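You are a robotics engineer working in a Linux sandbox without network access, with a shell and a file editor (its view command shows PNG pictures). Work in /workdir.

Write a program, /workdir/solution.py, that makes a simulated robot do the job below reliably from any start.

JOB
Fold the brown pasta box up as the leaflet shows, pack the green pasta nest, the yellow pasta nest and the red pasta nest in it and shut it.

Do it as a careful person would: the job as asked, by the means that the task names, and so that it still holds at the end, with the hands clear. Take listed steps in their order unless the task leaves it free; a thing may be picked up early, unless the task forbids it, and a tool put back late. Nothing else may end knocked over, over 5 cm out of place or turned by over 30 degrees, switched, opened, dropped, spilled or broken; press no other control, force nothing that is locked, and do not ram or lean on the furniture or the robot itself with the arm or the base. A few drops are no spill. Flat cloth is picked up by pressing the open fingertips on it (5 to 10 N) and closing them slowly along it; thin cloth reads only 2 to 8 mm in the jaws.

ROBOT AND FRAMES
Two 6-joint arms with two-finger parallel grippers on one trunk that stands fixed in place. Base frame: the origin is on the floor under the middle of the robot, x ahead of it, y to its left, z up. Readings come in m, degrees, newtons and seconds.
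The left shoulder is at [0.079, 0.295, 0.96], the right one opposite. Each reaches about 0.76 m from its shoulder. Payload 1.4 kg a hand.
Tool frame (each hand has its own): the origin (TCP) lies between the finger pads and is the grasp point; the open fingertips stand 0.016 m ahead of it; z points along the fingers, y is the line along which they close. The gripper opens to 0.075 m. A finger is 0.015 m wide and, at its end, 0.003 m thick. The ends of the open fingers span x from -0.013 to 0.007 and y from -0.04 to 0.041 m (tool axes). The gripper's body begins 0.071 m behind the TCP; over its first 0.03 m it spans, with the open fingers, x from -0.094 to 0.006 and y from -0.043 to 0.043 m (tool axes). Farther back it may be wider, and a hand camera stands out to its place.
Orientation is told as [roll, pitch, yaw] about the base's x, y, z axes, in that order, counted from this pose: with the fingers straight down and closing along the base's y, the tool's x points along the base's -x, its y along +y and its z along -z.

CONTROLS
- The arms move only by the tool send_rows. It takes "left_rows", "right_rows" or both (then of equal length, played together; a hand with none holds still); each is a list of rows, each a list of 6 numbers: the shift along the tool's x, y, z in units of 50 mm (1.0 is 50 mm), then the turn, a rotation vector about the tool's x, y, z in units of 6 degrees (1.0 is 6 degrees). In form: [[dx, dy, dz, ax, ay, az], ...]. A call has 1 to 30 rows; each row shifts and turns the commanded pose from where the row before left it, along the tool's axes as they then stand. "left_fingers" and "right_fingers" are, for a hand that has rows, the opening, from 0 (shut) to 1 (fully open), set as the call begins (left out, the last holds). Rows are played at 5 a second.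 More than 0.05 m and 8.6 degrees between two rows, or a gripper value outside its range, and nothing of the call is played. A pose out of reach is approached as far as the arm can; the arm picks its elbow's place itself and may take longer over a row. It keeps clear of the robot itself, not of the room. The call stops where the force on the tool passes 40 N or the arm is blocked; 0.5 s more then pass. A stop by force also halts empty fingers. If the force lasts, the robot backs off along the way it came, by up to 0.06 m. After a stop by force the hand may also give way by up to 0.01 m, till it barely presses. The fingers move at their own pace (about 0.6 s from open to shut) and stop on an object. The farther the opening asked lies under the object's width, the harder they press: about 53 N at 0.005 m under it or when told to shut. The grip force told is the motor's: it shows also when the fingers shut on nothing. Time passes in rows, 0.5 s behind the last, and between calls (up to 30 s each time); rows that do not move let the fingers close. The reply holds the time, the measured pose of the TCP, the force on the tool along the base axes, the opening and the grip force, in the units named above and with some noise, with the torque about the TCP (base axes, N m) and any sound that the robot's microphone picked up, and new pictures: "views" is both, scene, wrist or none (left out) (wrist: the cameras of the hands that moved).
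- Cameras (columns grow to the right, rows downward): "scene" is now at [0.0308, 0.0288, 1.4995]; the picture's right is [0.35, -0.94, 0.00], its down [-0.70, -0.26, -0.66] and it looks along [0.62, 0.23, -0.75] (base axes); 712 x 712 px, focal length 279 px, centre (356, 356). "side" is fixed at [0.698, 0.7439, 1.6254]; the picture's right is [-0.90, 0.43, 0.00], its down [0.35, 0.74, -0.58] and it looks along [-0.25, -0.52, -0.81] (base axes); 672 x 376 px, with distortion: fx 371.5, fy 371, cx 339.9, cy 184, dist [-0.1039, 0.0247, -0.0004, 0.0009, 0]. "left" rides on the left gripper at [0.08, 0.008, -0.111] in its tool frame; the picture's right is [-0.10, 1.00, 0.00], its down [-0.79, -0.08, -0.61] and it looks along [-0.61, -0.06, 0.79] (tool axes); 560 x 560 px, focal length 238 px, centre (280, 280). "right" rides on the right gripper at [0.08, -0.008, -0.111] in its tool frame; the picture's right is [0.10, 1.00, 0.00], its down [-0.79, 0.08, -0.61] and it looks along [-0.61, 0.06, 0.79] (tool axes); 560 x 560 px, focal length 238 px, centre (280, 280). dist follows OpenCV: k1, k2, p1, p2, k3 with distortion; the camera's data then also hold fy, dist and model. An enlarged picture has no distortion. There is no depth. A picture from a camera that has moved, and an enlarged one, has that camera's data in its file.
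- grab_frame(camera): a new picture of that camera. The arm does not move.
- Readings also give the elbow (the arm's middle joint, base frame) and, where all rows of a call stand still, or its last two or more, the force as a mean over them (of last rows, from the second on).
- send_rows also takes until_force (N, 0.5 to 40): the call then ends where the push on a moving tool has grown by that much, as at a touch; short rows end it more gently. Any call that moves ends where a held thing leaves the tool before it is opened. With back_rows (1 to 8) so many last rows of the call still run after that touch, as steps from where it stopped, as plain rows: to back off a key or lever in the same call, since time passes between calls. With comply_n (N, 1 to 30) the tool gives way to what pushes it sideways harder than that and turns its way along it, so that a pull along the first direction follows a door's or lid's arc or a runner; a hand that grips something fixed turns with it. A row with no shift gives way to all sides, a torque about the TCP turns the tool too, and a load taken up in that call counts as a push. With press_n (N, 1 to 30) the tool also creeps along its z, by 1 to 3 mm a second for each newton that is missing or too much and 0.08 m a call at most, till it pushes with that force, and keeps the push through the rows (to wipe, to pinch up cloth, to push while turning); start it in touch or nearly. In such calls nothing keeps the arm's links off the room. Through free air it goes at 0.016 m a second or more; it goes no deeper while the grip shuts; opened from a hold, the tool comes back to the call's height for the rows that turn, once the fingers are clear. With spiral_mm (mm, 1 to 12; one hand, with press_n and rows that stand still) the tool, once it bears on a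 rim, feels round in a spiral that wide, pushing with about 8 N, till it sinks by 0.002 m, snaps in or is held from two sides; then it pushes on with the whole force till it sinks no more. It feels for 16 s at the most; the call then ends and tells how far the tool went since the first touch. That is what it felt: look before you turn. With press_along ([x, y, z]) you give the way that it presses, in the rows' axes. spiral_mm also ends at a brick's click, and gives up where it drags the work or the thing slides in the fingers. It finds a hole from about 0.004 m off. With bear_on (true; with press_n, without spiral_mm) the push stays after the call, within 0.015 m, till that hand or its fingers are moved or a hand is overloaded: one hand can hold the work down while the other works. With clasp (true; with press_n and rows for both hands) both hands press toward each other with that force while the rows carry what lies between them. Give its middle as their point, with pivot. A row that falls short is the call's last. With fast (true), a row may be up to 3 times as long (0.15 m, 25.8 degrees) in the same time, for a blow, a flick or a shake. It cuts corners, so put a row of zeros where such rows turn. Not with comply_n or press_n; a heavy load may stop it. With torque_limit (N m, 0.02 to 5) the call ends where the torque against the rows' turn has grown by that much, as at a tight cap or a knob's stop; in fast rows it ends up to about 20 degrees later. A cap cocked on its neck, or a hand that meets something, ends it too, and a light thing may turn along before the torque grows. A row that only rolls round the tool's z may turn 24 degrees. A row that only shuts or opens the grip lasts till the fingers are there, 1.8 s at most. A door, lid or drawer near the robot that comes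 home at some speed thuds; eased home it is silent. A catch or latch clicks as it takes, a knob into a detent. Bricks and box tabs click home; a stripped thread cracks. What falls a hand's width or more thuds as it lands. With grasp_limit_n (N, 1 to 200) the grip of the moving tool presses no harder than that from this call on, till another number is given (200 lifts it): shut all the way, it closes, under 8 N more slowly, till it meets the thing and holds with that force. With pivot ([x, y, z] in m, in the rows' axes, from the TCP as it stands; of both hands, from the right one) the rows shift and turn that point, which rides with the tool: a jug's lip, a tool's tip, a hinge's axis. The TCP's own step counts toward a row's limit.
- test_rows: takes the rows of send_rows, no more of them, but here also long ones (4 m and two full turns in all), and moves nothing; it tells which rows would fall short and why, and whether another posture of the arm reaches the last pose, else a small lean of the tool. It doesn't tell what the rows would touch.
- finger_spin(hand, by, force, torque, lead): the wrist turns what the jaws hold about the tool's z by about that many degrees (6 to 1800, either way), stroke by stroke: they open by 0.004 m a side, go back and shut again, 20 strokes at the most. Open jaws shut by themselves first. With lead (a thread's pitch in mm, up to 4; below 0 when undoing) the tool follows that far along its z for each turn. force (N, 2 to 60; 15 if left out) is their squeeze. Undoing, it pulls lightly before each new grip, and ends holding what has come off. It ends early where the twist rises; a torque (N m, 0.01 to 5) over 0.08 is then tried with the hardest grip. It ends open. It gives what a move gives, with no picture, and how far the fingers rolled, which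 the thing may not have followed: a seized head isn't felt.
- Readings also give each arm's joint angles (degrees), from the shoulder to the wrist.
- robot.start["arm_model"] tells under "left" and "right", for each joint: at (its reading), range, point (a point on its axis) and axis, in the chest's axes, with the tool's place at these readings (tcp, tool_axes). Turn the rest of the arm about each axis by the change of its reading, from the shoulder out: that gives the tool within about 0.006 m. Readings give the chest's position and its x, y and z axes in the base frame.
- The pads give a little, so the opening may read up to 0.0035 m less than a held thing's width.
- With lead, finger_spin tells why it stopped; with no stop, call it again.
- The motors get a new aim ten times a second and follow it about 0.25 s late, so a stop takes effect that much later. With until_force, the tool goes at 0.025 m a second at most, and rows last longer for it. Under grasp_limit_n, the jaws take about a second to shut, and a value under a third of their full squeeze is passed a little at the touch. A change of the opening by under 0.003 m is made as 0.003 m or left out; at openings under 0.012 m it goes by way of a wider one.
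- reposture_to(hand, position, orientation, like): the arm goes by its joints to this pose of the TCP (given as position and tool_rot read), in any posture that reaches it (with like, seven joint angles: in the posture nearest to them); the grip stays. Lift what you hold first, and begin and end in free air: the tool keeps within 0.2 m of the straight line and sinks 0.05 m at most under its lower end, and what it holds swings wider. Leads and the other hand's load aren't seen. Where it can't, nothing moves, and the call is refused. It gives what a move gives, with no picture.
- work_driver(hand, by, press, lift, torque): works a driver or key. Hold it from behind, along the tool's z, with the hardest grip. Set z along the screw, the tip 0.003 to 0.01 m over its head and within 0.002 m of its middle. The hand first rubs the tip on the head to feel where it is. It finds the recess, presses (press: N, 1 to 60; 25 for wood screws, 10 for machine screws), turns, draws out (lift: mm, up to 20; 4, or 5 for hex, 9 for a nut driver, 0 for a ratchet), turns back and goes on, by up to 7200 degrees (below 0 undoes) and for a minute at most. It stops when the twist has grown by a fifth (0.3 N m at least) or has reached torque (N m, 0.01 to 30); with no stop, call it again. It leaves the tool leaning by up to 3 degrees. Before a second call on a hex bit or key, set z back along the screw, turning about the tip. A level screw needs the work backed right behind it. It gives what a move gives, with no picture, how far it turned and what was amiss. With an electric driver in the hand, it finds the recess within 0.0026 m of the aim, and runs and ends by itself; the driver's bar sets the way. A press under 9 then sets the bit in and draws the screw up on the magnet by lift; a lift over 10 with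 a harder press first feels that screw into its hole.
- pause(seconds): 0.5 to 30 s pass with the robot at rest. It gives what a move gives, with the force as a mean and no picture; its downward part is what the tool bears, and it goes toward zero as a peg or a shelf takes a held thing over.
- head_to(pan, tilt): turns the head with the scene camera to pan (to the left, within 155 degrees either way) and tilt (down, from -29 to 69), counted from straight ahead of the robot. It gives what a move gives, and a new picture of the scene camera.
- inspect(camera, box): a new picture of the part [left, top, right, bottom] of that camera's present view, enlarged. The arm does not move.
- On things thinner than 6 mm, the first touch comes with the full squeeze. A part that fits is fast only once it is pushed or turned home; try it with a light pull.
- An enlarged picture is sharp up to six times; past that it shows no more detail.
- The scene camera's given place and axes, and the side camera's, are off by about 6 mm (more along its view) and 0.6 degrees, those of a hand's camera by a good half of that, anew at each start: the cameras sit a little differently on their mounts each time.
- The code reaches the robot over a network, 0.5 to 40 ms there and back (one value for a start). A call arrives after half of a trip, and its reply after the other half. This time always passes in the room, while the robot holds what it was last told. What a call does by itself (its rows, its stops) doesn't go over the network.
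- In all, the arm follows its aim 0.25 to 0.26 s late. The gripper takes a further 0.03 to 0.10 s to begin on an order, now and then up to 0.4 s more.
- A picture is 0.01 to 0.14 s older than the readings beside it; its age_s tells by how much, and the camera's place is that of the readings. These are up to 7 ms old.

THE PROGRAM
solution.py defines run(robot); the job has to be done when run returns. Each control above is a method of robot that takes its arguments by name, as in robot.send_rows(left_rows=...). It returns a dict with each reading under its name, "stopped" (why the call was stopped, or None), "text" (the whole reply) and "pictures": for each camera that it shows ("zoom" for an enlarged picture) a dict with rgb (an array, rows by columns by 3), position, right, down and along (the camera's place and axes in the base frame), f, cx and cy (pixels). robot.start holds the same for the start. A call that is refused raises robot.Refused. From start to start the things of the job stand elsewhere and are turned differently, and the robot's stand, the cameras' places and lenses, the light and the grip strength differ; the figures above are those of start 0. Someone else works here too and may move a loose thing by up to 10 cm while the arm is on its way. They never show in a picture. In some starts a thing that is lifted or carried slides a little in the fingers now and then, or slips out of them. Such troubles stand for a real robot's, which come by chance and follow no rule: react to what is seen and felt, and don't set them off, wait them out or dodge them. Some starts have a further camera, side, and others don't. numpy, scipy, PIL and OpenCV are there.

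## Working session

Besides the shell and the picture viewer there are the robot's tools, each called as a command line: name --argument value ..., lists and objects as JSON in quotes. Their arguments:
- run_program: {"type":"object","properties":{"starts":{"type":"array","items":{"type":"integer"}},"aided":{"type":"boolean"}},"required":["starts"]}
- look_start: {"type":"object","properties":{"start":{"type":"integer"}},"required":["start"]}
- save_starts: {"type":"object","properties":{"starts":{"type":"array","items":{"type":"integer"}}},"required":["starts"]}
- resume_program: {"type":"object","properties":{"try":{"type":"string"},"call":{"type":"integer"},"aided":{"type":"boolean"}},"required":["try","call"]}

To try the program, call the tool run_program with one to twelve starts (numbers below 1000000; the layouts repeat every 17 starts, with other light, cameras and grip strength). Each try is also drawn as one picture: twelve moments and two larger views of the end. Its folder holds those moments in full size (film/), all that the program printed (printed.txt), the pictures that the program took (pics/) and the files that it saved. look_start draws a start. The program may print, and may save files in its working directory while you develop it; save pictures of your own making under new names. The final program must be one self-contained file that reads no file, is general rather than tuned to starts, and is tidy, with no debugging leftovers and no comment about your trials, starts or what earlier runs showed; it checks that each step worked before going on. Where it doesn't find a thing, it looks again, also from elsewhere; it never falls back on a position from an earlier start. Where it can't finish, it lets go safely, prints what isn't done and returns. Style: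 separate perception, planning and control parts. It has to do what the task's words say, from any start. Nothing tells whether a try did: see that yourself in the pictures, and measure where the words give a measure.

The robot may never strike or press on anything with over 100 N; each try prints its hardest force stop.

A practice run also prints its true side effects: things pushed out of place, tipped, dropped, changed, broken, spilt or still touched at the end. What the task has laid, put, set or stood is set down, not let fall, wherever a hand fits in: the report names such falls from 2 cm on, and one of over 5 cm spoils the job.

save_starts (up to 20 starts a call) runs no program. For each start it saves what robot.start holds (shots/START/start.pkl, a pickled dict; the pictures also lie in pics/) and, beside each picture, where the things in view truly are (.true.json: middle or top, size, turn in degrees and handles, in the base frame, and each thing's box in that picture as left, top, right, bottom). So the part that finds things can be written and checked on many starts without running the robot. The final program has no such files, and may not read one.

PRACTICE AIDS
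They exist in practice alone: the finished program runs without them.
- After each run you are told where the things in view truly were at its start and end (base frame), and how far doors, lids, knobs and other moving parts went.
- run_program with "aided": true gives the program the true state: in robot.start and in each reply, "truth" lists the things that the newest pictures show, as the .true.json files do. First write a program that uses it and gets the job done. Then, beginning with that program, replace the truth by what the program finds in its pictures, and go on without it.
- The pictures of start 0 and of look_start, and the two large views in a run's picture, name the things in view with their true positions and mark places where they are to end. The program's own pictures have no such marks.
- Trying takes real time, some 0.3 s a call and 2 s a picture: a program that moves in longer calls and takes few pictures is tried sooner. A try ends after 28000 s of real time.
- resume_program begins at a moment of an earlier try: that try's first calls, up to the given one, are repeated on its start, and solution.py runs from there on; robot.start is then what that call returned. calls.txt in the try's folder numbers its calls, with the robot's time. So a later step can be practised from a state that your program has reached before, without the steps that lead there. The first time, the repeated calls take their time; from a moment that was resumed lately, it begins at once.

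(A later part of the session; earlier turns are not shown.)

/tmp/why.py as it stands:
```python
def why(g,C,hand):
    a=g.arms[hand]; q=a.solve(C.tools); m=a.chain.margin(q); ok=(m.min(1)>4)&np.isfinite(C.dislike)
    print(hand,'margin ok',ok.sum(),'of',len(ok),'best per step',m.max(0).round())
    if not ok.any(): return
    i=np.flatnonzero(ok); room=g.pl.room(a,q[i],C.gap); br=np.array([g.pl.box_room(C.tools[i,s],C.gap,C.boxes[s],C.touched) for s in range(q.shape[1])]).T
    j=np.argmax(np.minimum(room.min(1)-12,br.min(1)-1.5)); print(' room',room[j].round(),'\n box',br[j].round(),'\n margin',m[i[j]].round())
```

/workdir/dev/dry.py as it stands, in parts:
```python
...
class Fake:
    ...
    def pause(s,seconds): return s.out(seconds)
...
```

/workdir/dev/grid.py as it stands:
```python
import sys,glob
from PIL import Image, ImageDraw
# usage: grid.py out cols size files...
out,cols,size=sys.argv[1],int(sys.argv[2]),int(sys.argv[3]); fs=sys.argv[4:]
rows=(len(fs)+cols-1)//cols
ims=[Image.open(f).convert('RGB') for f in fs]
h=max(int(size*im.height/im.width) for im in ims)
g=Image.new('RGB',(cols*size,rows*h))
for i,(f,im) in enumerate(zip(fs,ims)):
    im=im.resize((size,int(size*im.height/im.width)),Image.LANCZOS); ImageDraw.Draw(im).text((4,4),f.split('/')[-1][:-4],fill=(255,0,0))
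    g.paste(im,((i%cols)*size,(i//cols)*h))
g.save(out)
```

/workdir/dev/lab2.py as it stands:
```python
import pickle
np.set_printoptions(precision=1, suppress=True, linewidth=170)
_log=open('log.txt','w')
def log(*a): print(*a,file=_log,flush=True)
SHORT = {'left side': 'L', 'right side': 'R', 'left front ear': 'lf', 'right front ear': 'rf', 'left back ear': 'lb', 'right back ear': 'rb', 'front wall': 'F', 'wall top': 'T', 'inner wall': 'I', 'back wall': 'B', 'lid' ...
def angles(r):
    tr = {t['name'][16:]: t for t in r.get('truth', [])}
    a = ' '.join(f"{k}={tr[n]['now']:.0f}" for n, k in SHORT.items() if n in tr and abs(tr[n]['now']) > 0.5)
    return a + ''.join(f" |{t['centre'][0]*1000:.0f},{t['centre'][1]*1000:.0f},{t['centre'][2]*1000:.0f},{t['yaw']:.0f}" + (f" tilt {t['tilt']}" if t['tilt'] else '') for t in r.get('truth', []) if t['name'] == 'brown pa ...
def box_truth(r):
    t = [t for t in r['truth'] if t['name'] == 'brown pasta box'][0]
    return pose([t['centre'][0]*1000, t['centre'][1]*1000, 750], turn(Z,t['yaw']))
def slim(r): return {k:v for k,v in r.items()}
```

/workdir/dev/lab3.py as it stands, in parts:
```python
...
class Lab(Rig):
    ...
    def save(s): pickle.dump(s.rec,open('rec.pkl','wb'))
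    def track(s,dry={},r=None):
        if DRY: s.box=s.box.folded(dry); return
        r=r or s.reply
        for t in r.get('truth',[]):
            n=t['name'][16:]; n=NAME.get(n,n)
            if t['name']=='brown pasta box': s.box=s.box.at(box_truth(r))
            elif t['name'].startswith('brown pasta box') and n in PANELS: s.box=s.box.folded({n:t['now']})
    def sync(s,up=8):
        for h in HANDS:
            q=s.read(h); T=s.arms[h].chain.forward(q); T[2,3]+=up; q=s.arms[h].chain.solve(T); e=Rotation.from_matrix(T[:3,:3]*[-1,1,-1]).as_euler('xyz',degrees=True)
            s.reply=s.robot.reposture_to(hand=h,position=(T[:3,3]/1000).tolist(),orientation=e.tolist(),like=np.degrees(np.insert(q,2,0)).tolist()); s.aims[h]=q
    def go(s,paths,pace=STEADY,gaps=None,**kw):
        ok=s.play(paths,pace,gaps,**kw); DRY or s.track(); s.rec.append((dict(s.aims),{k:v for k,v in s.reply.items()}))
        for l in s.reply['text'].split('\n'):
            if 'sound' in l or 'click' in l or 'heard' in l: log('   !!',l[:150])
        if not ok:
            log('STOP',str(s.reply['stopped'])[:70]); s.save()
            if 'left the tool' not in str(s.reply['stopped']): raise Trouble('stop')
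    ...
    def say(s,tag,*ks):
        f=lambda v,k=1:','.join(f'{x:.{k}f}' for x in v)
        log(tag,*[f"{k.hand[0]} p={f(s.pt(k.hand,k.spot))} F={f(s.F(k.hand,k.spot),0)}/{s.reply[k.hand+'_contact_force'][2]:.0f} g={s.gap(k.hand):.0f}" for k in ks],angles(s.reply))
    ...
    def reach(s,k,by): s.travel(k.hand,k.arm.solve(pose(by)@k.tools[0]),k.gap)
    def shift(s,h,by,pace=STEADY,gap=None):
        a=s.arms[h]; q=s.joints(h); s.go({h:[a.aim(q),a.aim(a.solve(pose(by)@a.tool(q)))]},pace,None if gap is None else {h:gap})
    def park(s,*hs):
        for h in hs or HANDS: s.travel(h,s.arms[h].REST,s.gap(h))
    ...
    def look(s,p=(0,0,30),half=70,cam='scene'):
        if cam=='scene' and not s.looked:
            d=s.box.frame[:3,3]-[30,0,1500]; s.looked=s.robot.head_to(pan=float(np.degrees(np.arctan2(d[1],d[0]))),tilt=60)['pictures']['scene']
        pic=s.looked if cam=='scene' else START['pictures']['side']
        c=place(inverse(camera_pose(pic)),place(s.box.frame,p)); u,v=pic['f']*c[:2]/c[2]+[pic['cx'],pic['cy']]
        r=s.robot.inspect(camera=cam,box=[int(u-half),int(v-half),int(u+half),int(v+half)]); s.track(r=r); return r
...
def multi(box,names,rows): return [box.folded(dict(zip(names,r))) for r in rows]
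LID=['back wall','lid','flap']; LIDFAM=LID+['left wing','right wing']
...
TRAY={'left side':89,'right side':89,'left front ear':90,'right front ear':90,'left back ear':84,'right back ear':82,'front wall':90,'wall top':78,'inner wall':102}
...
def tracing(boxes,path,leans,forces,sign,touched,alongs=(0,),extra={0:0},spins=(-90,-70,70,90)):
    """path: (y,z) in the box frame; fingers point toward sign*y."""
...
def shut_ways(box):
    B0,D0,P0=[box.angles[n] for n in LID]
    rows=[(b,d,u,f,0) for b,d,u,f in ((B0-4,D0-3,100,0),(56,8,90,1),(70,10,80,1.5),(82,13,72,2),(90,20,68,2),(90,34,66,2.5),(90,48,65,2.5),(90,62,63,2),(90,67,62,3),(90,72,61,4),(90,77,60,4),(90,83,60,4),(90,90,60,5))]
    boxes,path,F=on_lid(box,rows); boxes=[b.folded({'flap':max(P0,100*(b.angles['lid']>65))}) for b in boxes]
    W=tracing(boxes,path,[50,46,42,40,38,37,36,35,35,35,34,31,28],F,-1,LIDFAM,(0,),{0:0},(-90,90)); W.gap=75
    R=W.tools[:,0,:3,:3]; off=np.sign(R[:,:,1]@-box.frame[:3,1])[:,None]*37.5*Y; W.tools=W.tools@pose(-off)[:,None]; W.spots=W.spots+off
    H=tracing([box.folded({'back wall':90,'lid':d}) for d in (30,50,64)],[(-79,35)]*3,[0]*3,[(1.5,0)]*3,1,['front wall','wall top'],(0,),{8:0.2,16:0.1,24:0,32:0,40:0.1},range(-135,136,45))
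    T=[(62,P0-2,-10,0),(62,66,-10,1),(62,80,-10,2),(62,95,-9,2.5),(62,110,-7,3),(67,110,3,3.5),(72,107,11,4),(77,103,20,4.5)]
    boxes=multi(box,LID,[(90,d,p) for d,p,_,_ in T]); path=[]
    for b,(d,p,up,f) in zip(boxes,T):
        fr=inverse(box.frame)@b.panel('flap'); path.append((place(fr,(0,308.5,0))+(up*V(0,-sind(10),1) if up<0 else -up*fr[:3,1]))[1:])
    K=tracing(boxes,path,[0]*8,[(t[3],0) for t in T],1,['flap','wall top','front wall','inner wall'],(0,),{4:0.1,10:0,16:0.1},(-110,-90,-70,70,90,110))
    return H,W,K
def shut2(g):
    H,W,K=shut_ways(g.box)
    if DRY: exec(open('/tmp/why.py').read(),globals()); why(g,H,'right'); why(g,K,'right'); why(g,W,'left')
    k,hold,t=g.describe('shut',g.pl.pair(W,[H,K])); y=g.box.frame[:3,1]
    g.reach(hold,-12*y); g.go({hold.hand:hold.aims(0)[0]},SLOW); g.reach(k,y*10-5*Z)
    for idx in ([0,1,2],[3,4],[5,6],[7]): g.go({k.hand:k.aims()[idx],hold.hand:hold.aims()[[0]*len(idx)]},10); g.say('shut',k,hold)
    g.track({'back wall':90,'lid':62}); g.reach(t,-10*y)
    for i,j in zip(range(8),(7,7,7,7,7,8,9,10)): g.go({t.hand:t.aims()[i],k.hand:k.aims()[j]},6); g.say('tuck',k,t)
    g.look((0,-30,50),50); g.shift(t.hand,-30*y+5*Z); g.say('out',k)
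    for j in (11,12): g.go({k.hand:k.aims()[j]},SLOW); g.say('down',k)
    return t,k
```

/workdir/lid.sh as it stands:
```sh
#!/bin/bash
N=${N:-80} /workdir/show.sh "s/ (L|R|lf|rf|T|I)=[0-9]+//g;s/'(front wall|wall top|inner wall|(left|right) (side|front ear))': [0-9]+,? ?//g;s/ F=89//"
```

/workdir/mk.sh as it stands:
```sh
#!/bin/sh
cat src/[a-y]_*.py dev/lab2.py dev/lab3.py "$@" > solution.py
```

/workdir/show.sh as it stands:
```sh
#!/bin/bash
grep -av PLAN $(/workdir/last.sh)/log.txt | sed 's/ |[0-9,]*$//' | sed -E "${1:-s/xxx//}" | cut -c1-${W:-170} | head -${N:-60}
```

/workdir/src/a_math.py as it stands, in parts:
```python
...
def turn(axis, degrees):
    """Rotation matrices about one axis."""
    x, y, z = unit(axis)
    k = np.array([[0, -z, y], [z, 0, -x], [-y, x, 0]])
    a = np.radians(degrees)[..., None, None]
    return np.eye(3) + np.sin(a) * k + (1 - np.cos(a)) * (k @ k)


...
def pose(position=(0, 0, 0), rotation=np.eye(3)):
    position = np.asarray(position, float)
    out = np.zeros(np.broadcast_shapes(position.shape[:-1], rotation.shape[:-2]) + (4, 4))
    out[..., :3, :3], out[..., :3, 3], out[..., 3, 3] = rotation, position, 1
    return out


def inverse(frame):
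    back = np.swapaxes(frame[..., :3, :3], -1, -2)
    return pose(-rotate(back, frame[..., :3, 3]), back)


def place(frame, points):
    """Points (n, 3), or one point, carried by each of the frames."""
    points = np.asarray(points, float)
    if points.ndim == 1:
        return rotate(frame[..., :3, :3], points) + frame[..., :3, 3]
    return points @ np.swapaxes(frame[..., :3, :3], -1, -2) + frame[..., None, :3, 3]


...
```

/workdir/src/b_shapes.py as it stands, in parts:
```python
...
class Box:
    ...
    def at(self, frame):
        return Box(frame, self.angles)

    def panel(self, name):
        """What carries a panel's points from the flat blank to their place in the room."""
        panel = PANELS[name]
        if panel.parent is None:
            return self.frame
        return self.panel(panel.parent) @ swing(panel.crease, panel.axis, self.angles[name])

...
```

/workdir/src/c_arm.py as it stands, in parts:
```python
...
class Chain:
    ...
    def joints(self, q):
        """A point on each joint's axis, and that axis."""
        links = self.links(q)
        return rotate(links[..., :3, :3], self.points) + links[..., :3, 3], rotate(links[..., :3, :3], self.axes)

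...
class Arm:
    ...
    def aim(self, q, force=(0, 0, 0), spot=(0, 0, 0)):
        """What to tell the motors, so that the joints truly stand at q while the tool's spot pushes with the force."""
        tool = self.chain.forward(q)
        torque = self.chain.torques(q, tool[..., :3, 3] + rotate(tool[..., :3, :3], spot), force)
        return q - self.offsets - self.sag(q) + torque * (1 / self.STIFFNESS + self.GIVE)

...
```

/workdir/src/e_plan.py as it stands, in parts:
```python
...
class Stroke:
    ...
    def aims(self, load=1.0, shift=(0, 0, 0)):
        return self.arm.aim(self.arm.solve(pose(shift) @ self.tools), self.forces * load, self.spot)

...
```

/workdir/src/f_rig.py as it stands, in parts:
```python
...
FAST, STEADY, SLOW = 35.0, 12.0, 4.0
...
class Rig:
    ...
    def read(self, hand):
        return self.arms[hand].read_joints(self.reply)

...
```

resume_program --try "runs/045_start9" --call 399 --aided true

```text
start 9: the program ran to its end; ended at 891 s after 48 calls; force stops 0; side effects: pasta box flap is still touched; picture: runs/050_start9/film.png
truly, at the start (base frame, m): brown pasta box middle [0.392, 0.069, 0.751], turned 45.0 degrees; green pasta nest middle [0.655, -0.325, 0.771], turned 47.0 degrees; brown pasta box inside top [0.391, 0.07, 0.753], turned 45.0 degrees; yellow pasta nest middle [0.589, -0.264, 0.771], turned 97.0 degrees; red pasta nest middle [0.523, -0.202, 0.771], turned 147.0 degrees; brown pasta box left back ear middle [0.24, 0.058, 0.751], turned to 0.0 degrees (shut 90.0, open 0.0); brown pasta box left side middle [0.31, -0.013, 0.751], turned to 0.0 degrees (shut 90.0, open 0.0); brown pasta box back wall middle [0.321, 0.14, 0.751], turned to -0.0 degrees (shut 90.0, open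 0.0); brown pasta box left lid wing middle [0.177, 0.135, 0.751], turned to 0.0 degrees (shut 90.0, open 0.0); brown pasta box lid middle [0.253, 0.208, 0.751], turned to 0.0 degrees (shut 90.0, open 0.0); brown pasta box left front ear middle [0.383, -0.085, 0.751], turned to -0.0 degrees (shut 90.0, open 0.0); brown pasta box front wall middle [0.464, -0.002, 0.751], turned to -0.0 degrees (shut 90.0, open 0.0); pasta board middle [0.589, -0.264, 0.754], turned 47.0 degrees; brown pasta box right back ear middle [0.403, 0.221, 0.751], turned to 0.0 degrees (shut 90.0, open 0.0); brown pasta box wall top middle [0.483, -0.022, 0.751], turned to -0.0 degrees (shut 90.0, open 0.0); brown pasta box lid flap middle [0.189, 0.272, 0.751], turned to 0.0 degrees (shut 90.0, open 0.0)
truly, at the end (base frame, m): brown pasta box middle [0.511, 0.011, 0.752], turned 43.0 degrees; green pasta nest middle [0.655, -0.325, 0.771], turned 47.0 degrees; brown pasta box inside top [0.51, 0.012, 0.753], turned 43.0 degrees; yellow pasta nest middle [0.589, -0.264, 0.771], turned 97.0 degrees; red pasta nest middle [0.523, -0.202, 0.771], turned 147.0 degrees; brown pasta box lid flap middle [0.567, -0.049, 0.815], turned to 27.8 degrees (shut 90.0, open 0.0); brown pasta box wall top middle [0.561, -0.043, 0.799], turned to 91.7 degrees (shut 90.0, open 0.0); brown pasta box front wall middle [0.563, -0.045, 0.776], turned to 89.4 degrees (shut 90.0, open 0.0); brown pasta box inner wall middle [0.559, -0.04, 0.776], turned to 87.4 degrees (shut 90.0, open 0.0); brown pasta box left front ear middle [0.515, -0.086, 0.776], turned to 89.6 degrees (shut 90.0, open 0.0); brown pasta box back wall middle [0.458, 0.067, 0.776], turned to 89.0 degrees (shut 90.0, open 0.0); brown pasta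 box lid middle [0.506, 0.016, 0.81], turned to 82.2 degrees (shut 90.0, open 0.0); brown pasta box right back ear middle [0.51, 0.107, 0.776], turned to 95.5 degrees (shut 90.0, open 0.0); brown pasta box left back ear middle [0.415, 0.018, 0.776], turned to 95.9 degrees (shut 90.0, open 0.0); brown pasta box left lid wing middle [0.448, -0.047, 0.793], turned to 94.5 degrees (shut 90.0, open 0.0); brown pasta box right lid wing middle [0.574, 0.071, 0.793], turned to 89.8 degrees (shut 90.0, open 0.0)
truly, parts that move: brown pasta box left back ear turns from 90 (shut) to 0 (open) degrees: 0 at the start, 0 to 95.9 on the way, 95.9 at the end; brown pasta box left side turns from 90 (shut) to 0 (open) degrees: 0 at the start, 0 to 89.4 on the way, 89.4 at the end; brown pasta box back wall turns from 90 (shut) to 0 (open) degrees: -0 at the start, -0 to 90.7 on the way, 89 at the end; brown pasta box left lid wing turns from 90 (shut) to 0 (open) degrees: 0 at the start, 0 to 94.6 on the way, 94.5 at the end; brown pasta box lid turns from 90 (shut) to 0 (open) degrees: 0 at the start, 0 to 88.2 on the way, 82.2 at the end; brown pasta box left front ear turns from 90 (shut) to 0 (open) degrees: -0 at the start, -0 to 89.6 on the way, 89.6 at the end; brown pasta box front wall turns from 90 (shut) to 0 (open) degrees: -0 at the start, -0 to 89.4 on the way, 89.4 at the end; brown pasta box right back ear turns from 90 (shut) to 0 (open) degrees: 0 at the start, 0 to 96.7 on the way, 95.5 at the end
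```

```bash
cd /workdir && N=50 ./lid.sh | sed -E 's/ (lb|rb)=9[5-7]//g;s/ g=0//g;s/ F=90//'
```

```text
hold r p=-3.5,-24.1,-2.6 F=-1,-0,-14/18 B=4 D=3 P=52 rw=90
ready l p=0.3,301.5,33.2 F=-1,-2,-2/2 B=4 D=3 P=52 rw=90
raise l p=-0.4,271.8,79.6 F=1,3,4/-3 B=13 D=5 P=52 rw=90
raise l p=-1.1,213.0,160.3 F=1,1,1/-3 B=36 D=9 P=53 rw=90
raise l p=-0.7,129.3,203.3 F=0,0,-0/0 B=58 D=14 P=56 rw=90
raise l p=-1.1,39.0,208.3 F=-0,-0,-1/-2 B=80 D=17 P=58 rw=90
raise l p=-0.3,-8.7,193.5 F=-1,-0,-2/2 B=91 D=21 P=59 rw=90
rest l p=-1.4,220.2,184.9 F=1,5,4/-1 B=43 D=7 P=53 rw=90
STATE 819.9 {'back wall': 43, 'lid': 7, 'flap': 53, 'right back ear': 97, 'right wing': 90, 'left back ear': 96, 'left wing': 95} [504.  19.] 45
CALLS 14
shut l p=-1.3,106.8,129.5 F=-0,1,0/1 g=75 r p=-2.0,-76.7,30.1 F=0,0,1/-2 B=72 D=10 P=53 lw=95 rw=90
shut l p=-0.7,54.4,116.1 F=-0,-2,-2/1 g=75 r p=-2.5,-76.3,30.2 F=0,0,1/-2 B=91 D=18 P=53 lw=95 rw=90
shut l p=-1.0,35.7,93.8 F=-1,-4,-5/2 g=75 r p=-2.4,-75.7,30.3 F=0,1,1/-2 B=91 D=42 P=53 lw=95 rw=90
shut l p=-0.6,24.8,82.4 F=-0,-2,-4/4 g=75 r p=-2.4,-75.6,30.3 F=-0,1,1/-1 B=91 D=57 P=53 lw=95 rw=90
tuck l p=-0.6,24.2,82.4 F=-0,-2,-3/3 g=75 r p=-1.4,-84.6,88.0 F=1,-0,0/-0 B=91 D=57 P=53 lw=95 rw=90
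tuck l p=-0.5,24.1,82.2 F=-0,-2,-3/3 g=75 r p=-2.4,-78.4,79.0 F=0,1,-0/-0 B=91 D=57 P=56 lw=95 rw=90
tuck l p=-0.5,24.1,82.4 F=-0,-2,-3/3 g=75 r p=-2.0,-73.4,70.4 F=-1,2,2/-1 B=91 D=57 P=71 lw=95 rw=90
tuck l p=-1.0,24.1,82.5 F=-0,-2,-4/4 g=75 r p=-0.5,-68.2,64.8 F=-1,4,2/-2 B=91 D=57 P=84 lw=95 rw=90
tuck l p=-0.6,24.4,83.1 F=-0,-2,-4/4 g=75 r p=-0.7,-57.1,63.1 F=-1,4,2/-2 B=91 D=56 P=101 lw=95 rw=90
tuck l p=1.1,24.3,84.1 F=-0,-5,-9/10 g=75 r p=-0.8,-55.1,63.1 F=1,5,1/-3 B=91 D=56 P=104 lw=95 rw=90
tuck l p=-0.0,23.4,82.9 F=-1,-4,-11/11 g=75 r p=-0.5,-54.0,57.7 F=0,5,3/-2 B=91 D=58 P=107 lw=95 rw=90
tuck l p=0.6,21.6,80.2 F=-1,-3,-12/11 g=75 r p=-0.4,-54.4,53.2 F=0,5,4/-4 B=91 D=61 P=109 lw=95 rw=90
out l p=1.2,26.2,68.4 F=-0,1,-5/4 g=75 B=88 D=73 P=59 lw=95 rw=90
down l p=1.6,23.4,65.8 F=-0,-0,-8/7 g=75 B=91 D=73 P=53 lw=95 rw=90
down l p=1.7,21.7,61.4 F=-1,-1,-11/10 g=75 B=91 D=78 P=31 rw=90
press l p=0.7,21.7,53.6 F=0,5,-9/10 g=75 B=91 D=87 P=25 rw=90
press l p=1.2,22.1,52.4 F=0,7,-19/21 g=75 B=91 D=88 P=11 rw=90
off l p=2.2,63.4,128.8 F=-0,1,2/-3 g=75 B=89 D=82 P=26 lw=94 rw=90
off l p=3.3,63.0,130.3 F=-1,0,0/-1 g=75 B=89 D=82 P=28 lw=94 rw=90
```

```bash
cd /workdir && sed -n '400,424p' runs/050_start9/calls.txt | cut -c1-90
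```

```text
400 789.0 s reposture_to
401 789.8 s reposture_to
402 790.8 s head_to
403 790.9 s inspect
404 793.3 s send_rows
405 795.2 s send_rows
406 796.8 s send_rows
407 797.7 s send_rows
408 799.8 s send_rows
409 802.8 s send_rows
410 805.9 s send_rows
411 808.0 s send_rows
412 809.5 s send_rows
413 814.1 s pause
414 817.2 s send_rows
415 818.5 s send_rows
416 818.5 s inspect
417 819.9 s send_rows
418 819.9 s inspect
419 822.7 s send_rows
420 827.9 s send_rows
421 832.9 s send_rows
422 834.2 s send_rows
423 837.6 s send_rows
424 840.1 s send_rows
```

```bash
cd /workdir && python3 - <<'E'
p='dev/lab3.py'; s=open(p).read()
a=s.index("    T=[(62,P0-2,-10,0)"); b=s.index("    return H,W,K")
s=s[:a]+'''    T=[(65,P0-8,0),(65,66,2),(65,80,3.5),(65,95,5.5),(65,108,7),(69,108,7),(73,107,7),(78,105,7)]
    boxes=multi(box,LID,[(90,d,p) for d,p,_ in T]); frs=[inverse(box.frame)@b.panel('flap') for b in boxes]
    K=tracing(boxes,[place(fr,(0,267.7+20,0))[1:] for fr in frs],[0]*8,[fr[1:3,2]*t[2] for fr,t in zip(frs,T)],1,['flap','wall top','front wall','inner wall','lid'],(0,),{20:0,27:0,34:0.1},(-110,-90,-70,70,90,110))
'''+s[b:]
s=s.replace("(90,20,68,2),(90,34,66,2.5),(90,48,65,2.5),(90,62,63,2),(90,67,62,3),(90,72,61,4),(90,77,60,4),(90,83,60,4),(90,90,60,5))","(90,20,68,3),(90,34,66,4),(90,48,65,5),(90,65,63,4.5),(90,69,62,5),(90,73,61,6),(90,78,60,7),(90,84,60,7),(90,90,60,8))")
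s=s.replace("g.track({'back wall':90,'lid':62}); g.reach(t,-10*y)","g.track({'back wall':90,'lid':62}); g.reach(t,-10*y+8*Z)")
open(p,'w').write(s)
E
cat > dev/e22.py <<'E'
KN=TRAY|{'left back ear':96,'right back ear':97,'flap':53,'left wing':95,'right wing':90,'back wall':43,'lid':7}
def run(robot):
    g=Lab(robot,KN); g.box=g.box.at(pose((504,19,750),turn(Z,45))); g.sync(); g.look((0,130,0),90)
    try:
        g.park()
        t,k=shut2(g); y=g.box.frame[:3,1]
        for f in (10,20): g.go({k.hand:k.arm.aim(k.joints[-1],-f*Z,k.spot)},SLOW,rest=3); g.say('press',k)
        g.look((0,0,30),70); g.park(t.hand)
        g.reply=robot.pause(seconds=5); g.shift(k.hand,80*Z+40*y); g.look((0,0,30),70); g.say('off',k); g.reply=robot.pause(seconds=20); g.say('off',k)
    except Trouble as e: log('TROUBLE',e)
    g.save()
E
./mk.sh dev/e22.py && python3 dev/dry.py rest; grep -a PLAN /tmp/log.txt
```

```text
last: off l p=-4.9,108.4,78.8 F=0,0,0/0 g=75 |392,69,751,45
right margin ok 33 of 245 best per step [60. 60. 60.]
 room [21. 21. 21.] 
 box [9. 9. 8.] 
 margin [12. 12. 12.]
right margin ok 9 of 126 best per step [37. 38. 40. 41. 42. 43. 44. 44.]
 room [53. 54. 54. 55. 56. 55. 53. 52.] 
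 box [15. 15. 15. 15. 15. 14. 14. 14.] 
 margin [31. 34. 35. 37. 38. 39. 39. 40.]
left margin ok 11 of 14 best per step [35. 42. 51. 57. 56. 55. 54. 54. 54. 54. 54. 54. 54.]
 room [35. 67. 95. 94. 91. 89. 87. 84. 83. 83. 82. 81. 80.] 
 box [ 7. 14. 15. 15. 15. 15. 15. 14. 14. 14. 14. 14. 14.] 
 margin [ 8. 21. 32. 40. 42. 41. 41. 41. 41. 41. 41. 41. 41.]
dry t 73.1
PLAN shut left 0.00 at [  0. 188.  99.] z [  0. -77. -64.] x [-100.   -0.    0.]
PLAN shut right 0.71 at [  0. -79.  35.] z [ 59.  43. -69.] x [-81.  31. -50.]
PLAN shut right 0.42 at [ -0. -72. 104.] z [ 59.  28. -76.] x [-76. -13. -64.]
```

resume_program --try "runs/050_start9" --call 420 --aided true

```text
start 9: the program ran to its end; ended at 904 s after 34 calls; force stops 0; side effects: pasta box lid is still touched; picture: runs/051_start9/film.png
truly, at the start (base frame, m): brown pasta box middle [0.392, 0.069, 0.751], turned 45.0 degrees; green pasta nest middle [0.655, -0.325, 0.771], turned 47.0 degrees; brown pasta box inside top [0.391, 0.07, 0.753], turned 45.0 degrees; yellow pasta nest middle [0.589, -0.264, 0.771], turned 97.0 degrees; red pasta nest middle [0.523, -0.202, 0.771], turned 147.0 degrees; brown pasta box left back ear middle [0.24, 0.058, 0.751], turned to 0.0 degrees (shut 90.0, open 0.0); brown pasta box left side middle [0.31, -0.013, 0.751], turned to 0.0 degrees (shut 90.0, open 0.0); brown pasta box back wall middle [0.321, 0.14, 0.751], turned to -0.0 degrees (shut 90.0, open 0.0); brown pasta box left lid wing middle [0.177, 0.135, 0.751], turned to 0.0 degrees (shut 90.0, open 0.0); brown pasta box lid middle [0.253, 0.208, 0.751], turned to 0.0 degrees (shut 90.0, open 0.0); brown pasta box left front ear middle [0.383, -0.085, 0.751], turned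 to -0.0 degrees (shut 90.0, open 0.0); brown pasta box front wall middle [0.464, -0.002, 0.751], turned to -0.0 degrees (shut 90.0, open 0.0); pasta board middle [0.589, -0.264, 0.754], turned 47.0 degrees; brown pasta box right back ear middle [0.403, 0.221, 0.751], turned to 0.0 degrees (shut 90.0, open 0.0); brown pasta box wall top middle [0.483, -0.022, 0.751], turned to -0.0 degrees (shut 90.0, open 0.0); brown pasta box lid flap middle [0.189, 0.272, 0.751], turned to 0.0 degrees (shut 90.0, open 0.0)
truly, at the end (base frame, m): brown pasta box middle [0.508, 0.013, 0.752], turned 43.0 degrees; green pasta nest middle [0.655, -0.325, 0.771], turned 47.0 degrees; brown pasta box inside top [0.506, 0.014, 0.753], turned 43.0 degrees; yellow pasta nest middle [0.589, -0.264, 0.771], turned 97.0 degrees; red pasta nest middle [0.523, -0.202, 0.771], turned 147.0 degrees; brown pasta box lid middle [0.458, 0.066, 0.857], turned to 57.1 degrees (shut 90.0, open 0.0); brown pasta box lid flap middle [0.487, 0.035, 0.937], turned to 16.3 degrees (shut 90.0, open 0.0); brown pasta box right lid wing middle [0.534, 0.112, 0.852], turned to 89.8 degrees (shut 90.0, open 0.0); brown pasta box back wall middle [0.446, 0.078, 0.772], turned to 57.5 degrees (shut 90.0, open 0.0); brown pasta box left lid wing middle [0.408, -0.006, 0.852], turned to 94.4 degrees (shut 90.0, open 0.0); brown pasta box right back ear middle [0.505, 0.11, 0.776], turned to 90.1 degrees (shut 90.0, open 0.0); brown pasta box left back ear middle [0.41, 0.022, 0.776], turned to 89.4 degrees (shut 90.0, open 0.0); brown pasta box right side middle [0.574, 0.075, 0.776], turned to 89.4 degrees (shut 90.0, open 0.0); brown pasta box left side middle [0.441, -0.05, 0.776], turned to 89.4 degrees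 (shut 90.0, open 0.0); brown pasta box wall top middle [0.558, -0.041, 0.799], turned to 91.7 degrees (shut 90.0, open 0.0); brown pasta box inner wall middle [0.555, -0.038, 0.776], turned to 87.4 degrees (shut 90.0, open 0.0)
truly, parts that move: brown pasta box left back ear turns from 90 (shut) to 0 (open) degrees: 0 at the start, 0 to 97.6 on the way, 89.4 at the end; brown pasta box left side turns from 90 (shut) to 0 (open) degrees: 0 at the start, 0 to 89.4 on the way, 89.4 at the end; brown pasta box back wall turns from 90 (shut) to 0 (open) degrees: -0 at the start, -0 to 90.8 on the way, 57.5 at the end; brown pasta box left lid wing turns from 90 (shut) to 0 (open) degrees: 0 at the start, 0 to 94.6 on the way, 94.4 at the end; brown pasta box lid turns from 90 (shut) to 0 (open) degrees: 0 at the start, 0 to 88.1 on the way, 57.1 at the end; brown pasta box left front ear turns from 90 (shut) to 0 (open) degrees: -0 at the start, -0 to 89.6 on the way, 89.6 at the end; brown pasta box front wall turns from 90 (shut) to 0 (open) degrees: -0 at the start, -0 to 89.4 on the way, 89.4 at the end; brown pasta box right back ear turns from 90 (shut) to 0 (open) degrees: 0 at the start, 0 to 97.7 on the way, 90.1 at the end
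```

```bash
cd /workdir && N=50 ./lid.sh | sed -E 's/ (lb|rb)=9[5-7]//g;s/ g=(0|75)//g;s/ F=90//;s/ lw=9.//;s/ rw=90//'
```

```text
shut l p=0.8,105.4,130.9 F=-1,-3,-3/0 r p=-2.7,-74.9,31.9 F=-1,0,1/-2 B=72 D=10 P=53
shut l p=1.1,53.3,116.4 F=-1,-3,-3/-1 r p=-2.6,-75.5,31.7 F=-1,0,1/-2 B=91 D=19 P=53 |504,19,753,45 tilt 1
shut l p=1.5,30.8,94.4 F=-1,-3,-5/4 r p=-1.4,-75.2,31.6 F=-1,0,2/-2 B=91 D=45 P=53
shut l p=1.3,19.7,79.0 F=-0,-1,-5/3 r p=-1.5,-75.1,31.6 F=-1,1,2/-1 B=91 D=62 P=53
tuck l p=1.2,19.9,77.9 F=-0,-0,-4/3 r p=-2.7,-69.3,100.9 F=-0,-1,1/0 B=91 D=63 P=53
tuck l p=1.2,19.6,75.5 F=-0,-2,-4/2 r p=-3.2,-68.1,92.4 F=-2,1,2/-1 B=90 D=66 P=55
tuck l p=0.3,18.2,74.0 F=-0,-2,-4/3 r p=-2.7,-66.8,88.8 F=-1,2,1/1 B=89 D=69 P=59
tuck l p=1.3,15.6,72.5 F=-0,-3,-4/3 r p=-1.7,-61.6,86.6 F=-0,3,1/1 B=86 D=74 P=59
tuck l p=0.4,16.7,71.0 F=-1,-4,-4/4 r p=-1.8,-56.8,87.3 F=-1,5,1/-0 lb=89 rb=90 B=86 D=76 P=58
tuck l p=1.8,14.6,67.0 F=-1,-3,-4/3 r p=-0.5,-46.5,81.8 F=1,1,-0/0 lb=90 rb=90 B=88 D=77 P=53
tuck l p=2.0,15.0,62.2 F=-1,-3,-6/4 r p=-4.3,-44.8,72.0 F=0,1,-0/1 lb=90 rb=90 B=90 D=79 P=53
tuck l p=0.8,13.2,56.7 F=-0,1,-4/3 r p=-3.5,-46.6,61.6 F=1,1,-0/2 lb=90 rb=90 B=90 D=84 P=48
out l p=0.8,13.2,56.7 F=-0,1,-4/4 lb=90 rb=90 B=90 D=84 P=48
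down l p=1.5,12.9,54.0 F=-1,-1,-8/9 lb=90 rb=90 B=91 D=86 P=33
down l p=2.0,11.4,54.2 F=-1,-1,-12/13 lb=92 rb=92 B=91 D=87 P=25
press l p=2.0,11.0,53.9 F=-0,-0,-14/15 lb=94 B=91 D=87 P=20
press l p=1.3,12.2,50.1 F=-0,3,-22/24 B=91 D=88
off l p=1.0,63.5,128.4 F=-0,2,2/-1 lb=89 rb=90 B=58 D=57 P=16
off l p=0.2,64.1,130.3 F=-1,0,0/-1 lb=89 rb=90 B=58 D=57 P=16
```

```bash
cd /workdir && python3 - <<'E'
p='dev/lab3.py'; s=open(p).read()
a=s.index("    T=[(65,P0-8,0)"); b=s.index("    return H,W,K")
s=s[:a]+'''    T=[(62,P0-2,0),(62,66,1),(62,80,2),(62,95,3.5),(63,108,4.5),(67,108,4.5),(69,107,4.5),(69,107,4.5)]
    boxes=multi(box,LID,[(90,d,p) for d,p,_ in T]); frs=[inverse(box.frame)@b.panel('flap') for b in boxes]
    K=tracing(boxes,[place(fr,(0,308.5,0))[1:]-[0,7] for fr in frs],[0]*8,[(t[2],0) for t in T],1,['flap','wall top','front wall','inner wall','lid'],(0,),{0:0,5:0.05,10:0.4},(-100,-90,-80,80,90,100))
'''+s[b:]
s=s.replace("(90,65,63,4.5),(90,69,62,5),(90,73,61,6),(90,78,60,7),(90,84,60,7),(90,90,60,8))","(90,64,63,4.5),(90,69,62,6),(90,74,61,11),(90,80,60,16),(90,86,60,16),(90,90,60,12))")
s=s.replace("g.reach(t,-10*y+8*Z)","g.reach(t,-12*y)").replace("(7,7,7,7,7,8,9,10)","(7,7,7,7,7,8,9,10)")
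s=s.replace("    g.look((0,-30,50),50); g.shift(t.hand","    g.go({k.hand:k.aims()[11]},SLOW); g.say('more',k,t); g.look((0,-30,50),50); g.shift(t.hand").replace("for j in (11,12): g.go","for j in (12,): g.go")
open(p,'w').write(s)
E
./mk.sh dev/e22.py && python3 dev/dry.py rest; grep -a PLAN /tmp/log.txt
```

```text
last: off l p=-4.9,108.4,78.8 F=0,0,0/0 g=75 |392,69,751,45
right margin ok 33 of 245 best per step [60. 60. 60.]
 room [21. 21. 21.] 
 box [9. 9. 8.] 
 margin [12. 12. 12.]
right margin ok 11 of 126 best per step [47. 49. 51. 53. 54. 55. 55. 55.]
 room [56. 56. 57. 58. 58. 57. 57. 57.] 
 box [15. 15. 15. 15. 15. 12. 12. 12.] 
 margin [36. 39. 41. 44. 46. 47. 47. 47.]
left margin ok 11 of 14 best per step [35. 42. 51. 57. 56. 55. 54. 54. 54. 54. 54. 54. 54.]
 room [35. 67. 95. 94. 91. 89. 87. 84. 83. 83. 82. 81. 80.] 
 box [ 7. 14. 15. 15. 15. 15. 15. 14. 14. 14. 14. 14. 14.] 
 margin [ 8. 21. 32. 40. 42. 41. 41. 41. 41. 41. 41. 41. 41.]
dry t 74.5
PLAN shut left 0.00 at [  0. 188.  99.] z [  0. -77. -64.] x [-100.   -0.    0.]
PLAN shut right 0.71 at [  0. -79.  35.] z [ 59.  43. -69.] x [-81.  31. -50.]
PLAN shut right 0.26 at [  0. -88.  95.] z [ 41.   0. -91.] x [-90. -17. -40.]
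```

resume_program --try "runs/050_start9" --call 420 --aided true

```text
start 9: the program ran to its end; ended at 906 s after 34 calls; force stops 0; side effects: none; picture: runs/052_start9/film.png
truly, at the start (base frame, m): brown pasta box middle [0.392, 0.069, 0.751], turned 45.0 degrees; green pasta nest middle [0.655, -0.325, 0.771], turned 47.0 degrees; brown pasta box inside top [0.391, 0.07, 0.753], turned 45.0 degrees; yellow pasta nest middle [0.589, -0.264, 0.771], turned 97.0 degrees; red pasta nest middle [0.523, -0.202, 0.771], turned 147.0 degrees; brown pasta box left back ear middle [0.24, 0.058, 0.751], turned to 0.0 degrees (shut 90.0, open 0.0); brown pasta box left side middle [0.31, -0.013, 0.751], turned to 0.0 degrees (shut 90.0, open 0.0); brown pasta box back wall middle [0.321, 0.14, 0.751], turned to -0.0 degrees (shut 90.0, open 0.0); brown pasta box left lid wing middle [0.177, 0.135, 0.751], turned to 0.0 degrees (shut 90.0, open 0.0); brown pasta box lid middle [0.253, 0.208, 0.751], turned to 0.0 degrees (shut 90.0, open 0.0); brown pasta box left front ear middle [0.383, -0.085, 0.751], turned to -0.0 degrees (shut 90.0, open 0.0); brown pasta box front wall middle [0.464, -0.002, 0.751], turned to -0.0 degrees (shut 90.0, open 0.0); pasta board middle [0.589, -0.264, 0.754], turned 47.0 degrees; brown pasta box right back ear middle [0.403, 0.221, 0.751], turned to 0.0 degrees (shut 90.0, open 0.0); brown pasta box wall top middle [0.483, -0.022, 0.751], turned to -0.0 degrees (shut 90.0, open 0.0); brown pasta box lid flap middle [0.189, 0.272, 0.751], turned to 0.0 degrees (shut 90.0, open 0.0)
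truly, at the end (base frame, m): brown pasta box middle [0.499, 0.021, 0.752], turned 44.0 degrees; green pasta nest middle [0.655, -0.325, 0.771], turned 47.0 degrees; yellow pasta nest middle [0.589, -0.264, 0.771], turned 97.0 degrees; red pasta nest middle [0.523, -0.202, 0.771], turned 147.0 degrees; brown pasta box back wall middle [0.445, 0.076, 0.776], turned to 87.7 degrees (shut 90.0, open 0.0); brown pasta box right back ear middle [0.494, 0.118, 0.776], turned to 90.7 degrees (shut 90.0, open 0.0); brown pasta box lid middle [0.494, 0.026, 0.796], turned to 95.0 degrees (shut 90.0, open 0.0); brown pasta box left back ear middle [0.402, 0.027, 0.776], turned to 90.6 degrees (shut 90.0, open 0.0); brown pasta box right lid wing middle [0.558, 0.085, 0.778], turned to 89.4 degrees (shut 90.0, open 0.0); brown pasta box right side middle [0.564, 0.085, 0.776], turned to 89.7 degrees (shut 90.0, open 0.0); brown pasta box left lid wing middle [0.434, -0.036, 0.778], turned to 93.6 degrees (shut 90.0, open 0.0); brown pasta box left side middle [0.433, -0.044, 0.776], turned to 89.7 degrees (shut 90.0, open 0.0); brown pasta box wall top middle [0.55, -0.032, 0.799], turned to 91.7 degrees (shut 90.0, open 0.0); brown pasta box lid flap middle [0.545, -0.026, 0.773], turned to 84.5 degrees (shut 90.0, open 0.0); brown pasta box inner wall middle [0.548, -0.029, 0.776], turned to 87.6 degrees (shut 90.0, open 0.0); brown pasta box front wall middle [0.553, -0.034, 0.776], turned to 89.4 degrees (shut 90.0, open 0.0)
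truly, parts that move: brown pasta box left back ear turns from 90 (shut) to 0 (open) degrees: 0 at the start, 0 to 95.9 on the way, 90.6 at the end; brown pasta box left side turns from 90 (shut) to 0 (open) degrees: 0 at the start, 0 to 89.7 on the way, 89.7 at the end; brown pasta box back wall turns from 90 (shut) to 0 (open) degrees: -0 at the start, -0 to 90.7 on the way, 87.7 at the end; brown pasta box left lid wing turns from 90 (shut) to 0 (open) degrees: 0 at the start, 0 to 94.6 on the way, 93.6 at the end; brown pasta box lid turns from 90 (shut) to 0 (open) degrees: 0 at the start, 0 to 95 on the way, 95 at the end; brown pasta box left front ear turns from 90 (shut) to 0 (open) degrees: -0 at the start, -0 to 89.6 on the way, 89.6 at the end; brown pasta box front wall turns from 90 (shut) to 0 (open) degrees: -0 at the start, -0 to 89.4 on the way, 89.4 at the end; brown pasta box right back ear turns from 90 (shut) to 0 (open) degrees: 0 at the start, 0 to 96.7 on the way, 90.7 at the end
```

```bash
cd /workdir && N=50 ./lid.sh | sed -E 's/ (lb|rb)=9[5-7]//g;s/ g=(0|75)//g;s/ F=90//;s/ lw=9.//;s/ rw=90//'
```

```text
shut l p=0.9,106.1,130.7 F=-1,-4,-3/1 r p=-2.6,-75.9,31.5 F=-1,0,1/-2 B=72 D=10 P=53
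shut l p=0.8,53.6,117.2 F=-1,-5,-4/1 r p=-2.6,-76.1,31.6 F=-1,1,1/-1 B=91 D=18 P=53 |504,19,752,45 tilt 1
shut l p=1.8,33.1,95.0 F=-1,-5,-7/4 r p=0.0,-75.1,35.3 F=-0,1,0/0 B=91 D=44 P=53
shut l p=1.1,22.2,79.5 F=-0,-1,-4/4 r p=0.4,-75.0,35.5 F=0,1,0/1 B=91 D=61 P=53
tuck l p=1.3,22.4,78.8 F=-0,-0,-3/3 r p=-2.2,-84.3,92.3 F=-0,-0,1/0 B=91 D=61 P=53
tuck l p=1.4,22.4,78.3 F=-0,-0,-3/4 r p=-2.1,-80.2,84.7 F=-1,2,1/-1 B=91 D=62 P=64
tuck l p=1.3,23.0,77.8 F=-0,-0,-3/4 r p=-1.2,-72.9,76.3 F=-0,2,1/1 B=90 D=63 P=79
tuck l p=0.9,23.0,77.9 F=-0,-0,-3/4 r p=-1.7,-62.4,69.2 F=-1,4,3/0 B=90 D=63 P=97
tuck l p=1.3,24.6,76.2 F=-1,-2,-4/5 r p=-0.4,-60.7,65.7 F=-1,6,1/-0 B=86 D=68 P=98
tuck l p=1.4,23.3,70.9 F=-1,-3,-7/6 r p=-0.8,-61.4,60.4 F=1,5,-2/2 lb=90 rb=90 B=85 D=75 P=95
tuck l p=1.7,18.4,65.0 F=-1,-2,-11/11 r p=-1.0,-64.1,53.8 F=1,5,-1/0 lb=89 rb=89 B=86 D=81 P=92
tuck l p=1.9,15.2,48.6 F=0,3,-8/12 r p=3.3,-57.1,53.6 F=-1,1,-0/0 lb=90 rb=90 B=90 D=93 P=87 rw=89
more l p=2.6,14.8,48.8 F=-1,-1,-17/18 r p=3.4,-57.0,53.4 F=-1,1,-0/0 lb=92 rb=92 B=91 D=92 P=88 rw=89
out l p=2.7,14.7,48.8 F=-1,-1,-17/19 lb=92 rb=92 B=91 D=92 P=88 rw=89
down l p=2.5,14.7,48.6 F=-1,-1,-16/17 lb=93 rb=94 B=91 D=92 P=88 rw=89
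press l p=2.4,14.3,48.4 F=-0,-1,-12/14 lb=94 rb=94 B=91 D=92 P=88 rw=89
press l p=2.2,15.8,46.3 F=-1,1,-22/24 lb=94 B=91 D=92 P=88 rw=89
off l p=0.9,55.5,124.6 F=0,2,2/-2 lb=91 rb=91 B=88 D=95 P=84 rw=89
off l p=0.8,56.0,124.9 F=0,2,2/-1 lb=91 rb=91 B=88 D=95 P=84 rw=89
```

```bash
cd /workdir
python3 dev/grid.py /tmp/g.png 4 400 shots/{0,2,3,4,7,8,9,10,11,13,14,15}/pics/000_scene.png; cat dev/vis0.py | head -80; ls runs/052_start9 runs/052_start9/pics; ls shots/3/pics
```

```text
import cv2
TH = 0.0026
def cam_pose(p): return pose(p['position'], np.c_[p['right'], p['down'], p['along']])
def ortho(T):
    U, _, V = np.linalg.svd(T[:3, :3]); return pose(T[:3, 3], U @ V)
def project(p, C, X):
    d = (X - C[:3, 3]) @ C[:3, :3]; z = np.maximum(d[..., 2:], 1e-3)
    return p['f'] * d[..., :2] / z + [p['cx'] - 0.5, p['cy'] - 0.5]
def twist(v): return pose(v[:3], Rot.from_rotvec(v[3:6]).as_matrix())
HALF = [[(85.6, -178), (88.3, -131), (88.3, -126)], [(94.5, -133.5), (127.5, -133.5), (137.5, -113.5), (137.5, -75)], [(139.5, -74), (139.5, 74)],
        [(137.5, 75), (137.5, 109.6), (127.5, 129.6), (97, 129.6)], [(97, 136), (103, 140), (115, 156), (126.3, 176), (126.3, 247.5), (87, 262)], [(81.4, 268.5), (69.7, 308.5), (0, 308.5)],
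        [(0, -178), (31, -178)], [(35, -181), (65, -181)], [(69, -178), (85.6, -178)]]
LINES = [[(93.4, -122), (93.4, -80)], [(93, 78), (93, 122)], [(34, -70.3), (66, -70.3)]]
def flat_samples(step=3.0):
    P = []; T = []; N = []; K = []; I = []; i = 0
    for kind, group in ((0, HALF), (1, LINES)):
        for line in group:
            for a, b in zip(line[:-1], line[1:]):
                a = np.array(a, float); b = np.array(b, float); n = max(1, int(np.linalg.norm(b - a) / step)); t = unit(b - a)
                for s in (1, -1):
                    for k in range(n):
                        q = a + (b - a) * (k + 0.5) / n
                        P.append([s * q[0] / 1000, q[1] / 1000, TH]); T.append([s * t[0], t[1], 0]); N.append([s * t[1], -t[0], 0]); K.append(kind); I.append(i)
                i += 1
    return [np.array(v) for v in (P, T, N, K, I)]
def features(rgb):
    L = np.log(rgb.astype('f4') + 12)
    return np.dstack([L @ np.array([0.4, 0.5, 0.1], 'f4'), L @ np.array([-0.7, 1.7, -1.0], 'f4')])
def profiles(F, uv, n, reach, sub=0.5):
    k = np.arange(-reach - 4, reach + 4.01, sub); t = n[:, ::-1] * [1, -1]; out = 0
    for s in (-1.5, -0.5, 0.5, 1.5):
        q = (uv[:, None] + k[None, :, None] * n[:, None] + s * t[:, None]).astype('f4')
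        out = out + cv2.remap(F, q[..., 0], q[..., 1], cv2.INTER_LINEAR, borderMode=cv2.BORDER_REPLICATE) / 4
    return k, out
from scipy.ndimage import gaussian_filter1d as gf
def fit_flat(p, B, C, sigmas=((12, 8, 5), (4, 3, 2), (2, 1.5, 1, 1)), draw=False):
    P, T, N, K, I = flat_samples(); F = features(p['rgb']); H, W = F.shape[:2]
    P = P @ B[:3, :3].T + B[:3, 3]; T = T @ B[:3, :3].T; N = N @ B[:3, :3].T
    C0 = C.copy()
    for sig in sigmas:
        facing = ((C[:3, 3] - P) * N).sum(1) > 0
        X = P - np.outer(facing & (K == 0), [0, 0, TH / 2])
        uv = project(p, C, X); t = project(p, C, X + 1e-4 * T) - uv; t /= np.linalg.norm(t, axis=1)[:, None] + 1e-12
        n = t[:, ::-1] * [1, -1]; n *= np.sign(((project(p, C, X + 1e-4 * N) - uv) * n).sum(1))[:, None]
        ok = (uv > 3).all(1) & (uv[:, 0] < W - 4) & (uv[:, 1] < H - 4) & ((X - C[:3, 3]) @ C[:3, 2] > 0.03)
        k, pr = profiles(F, uv, n, int(2.5 * sig[0]) + 2)
        lum = pr[..., 0]
        lit = (gf((lum > np.median(lum[ok]) - 0.45) * 1.0, 2, axis=1, mode='nearest') > 0.5)
        side = np.roll(lit, 10, 1) & np.roll(lit, -10, 1)
        step = np.clip(gf(pr[..., 1], 2.5, axis=1, order=1) * 2.5 * 2.5 / 0.12, 0, 1)
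        dark = np.clip((gf(lum, 2.5, axis=1, order=2) * 2.5 ** 2 / 0.06), 0, None); dark = dark / (1 + dark)
        S = (step * (K == 0)[:, None] + 1.5 * dark * (facing | (K == 1))[:, None]) ** 3 * side * ok[:, None]
        J = np.stack([((project(p, C @ twist(e * 1e-5), X) - uv) * n).sum(1) / 1e-5 for e in np.eye(6)], 1)
        d = np.zeros(6)
        for s in sig:
            for _ in range(4):
                w = S * np.exp(-0.5 * ((k[None] - (J @ d)[:, None]) / s) ** 2); m = w.sum(1)
                mean = (w * k).sum(1) / (m + 1e-9); c = m / (m + 0.5)
                A = (J * c[:, None]).T @ J / s ** 2 + np.diag(1 / np.r_[[0.01] * 3, [0.05] * 3] ** 2)
                d = np.linalg.solve(A, (J * c[:, None]).T @ mean / s ** 2)
        res = mean - J @ d; C = C @ twist(d)
    if draw:
        im = p['rgb'].copy()
        for q, cc in zip(project(p, C, X)[ok], c[ok]): cv2.circle(im, (int(round(q[0])), int(round(q[1]))), 1, (0, 0, 255) if cc > 0.5 else (255, 0, 0), -1)
        return C, A, im, (c, res, I, ((project(p, C, X + 1e-3 * N) - project(p, C, X)) * n).sum(1), facing)
    return C, A
runs/052_start9:
calls.txt
film
film.png
log.txt
pics
printed.txt
rec.pkl
solution.py

runs/052_start9/pics:
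493_scene.json
493_scene.png
494_zoom.json
494_zoom.png
514_zoom.json
514_zoom.png
519_zoom.json
519_zoom.png
524_zoom.json
524_zoom.png
000_left.json
000_left.png
000_left.true.json
000_right.json
000_right.png
000_right.true.json
000_scene.json
000_scene.png
000_scene.true.json
000_side.json
000_side.png
000_side.true.json
```

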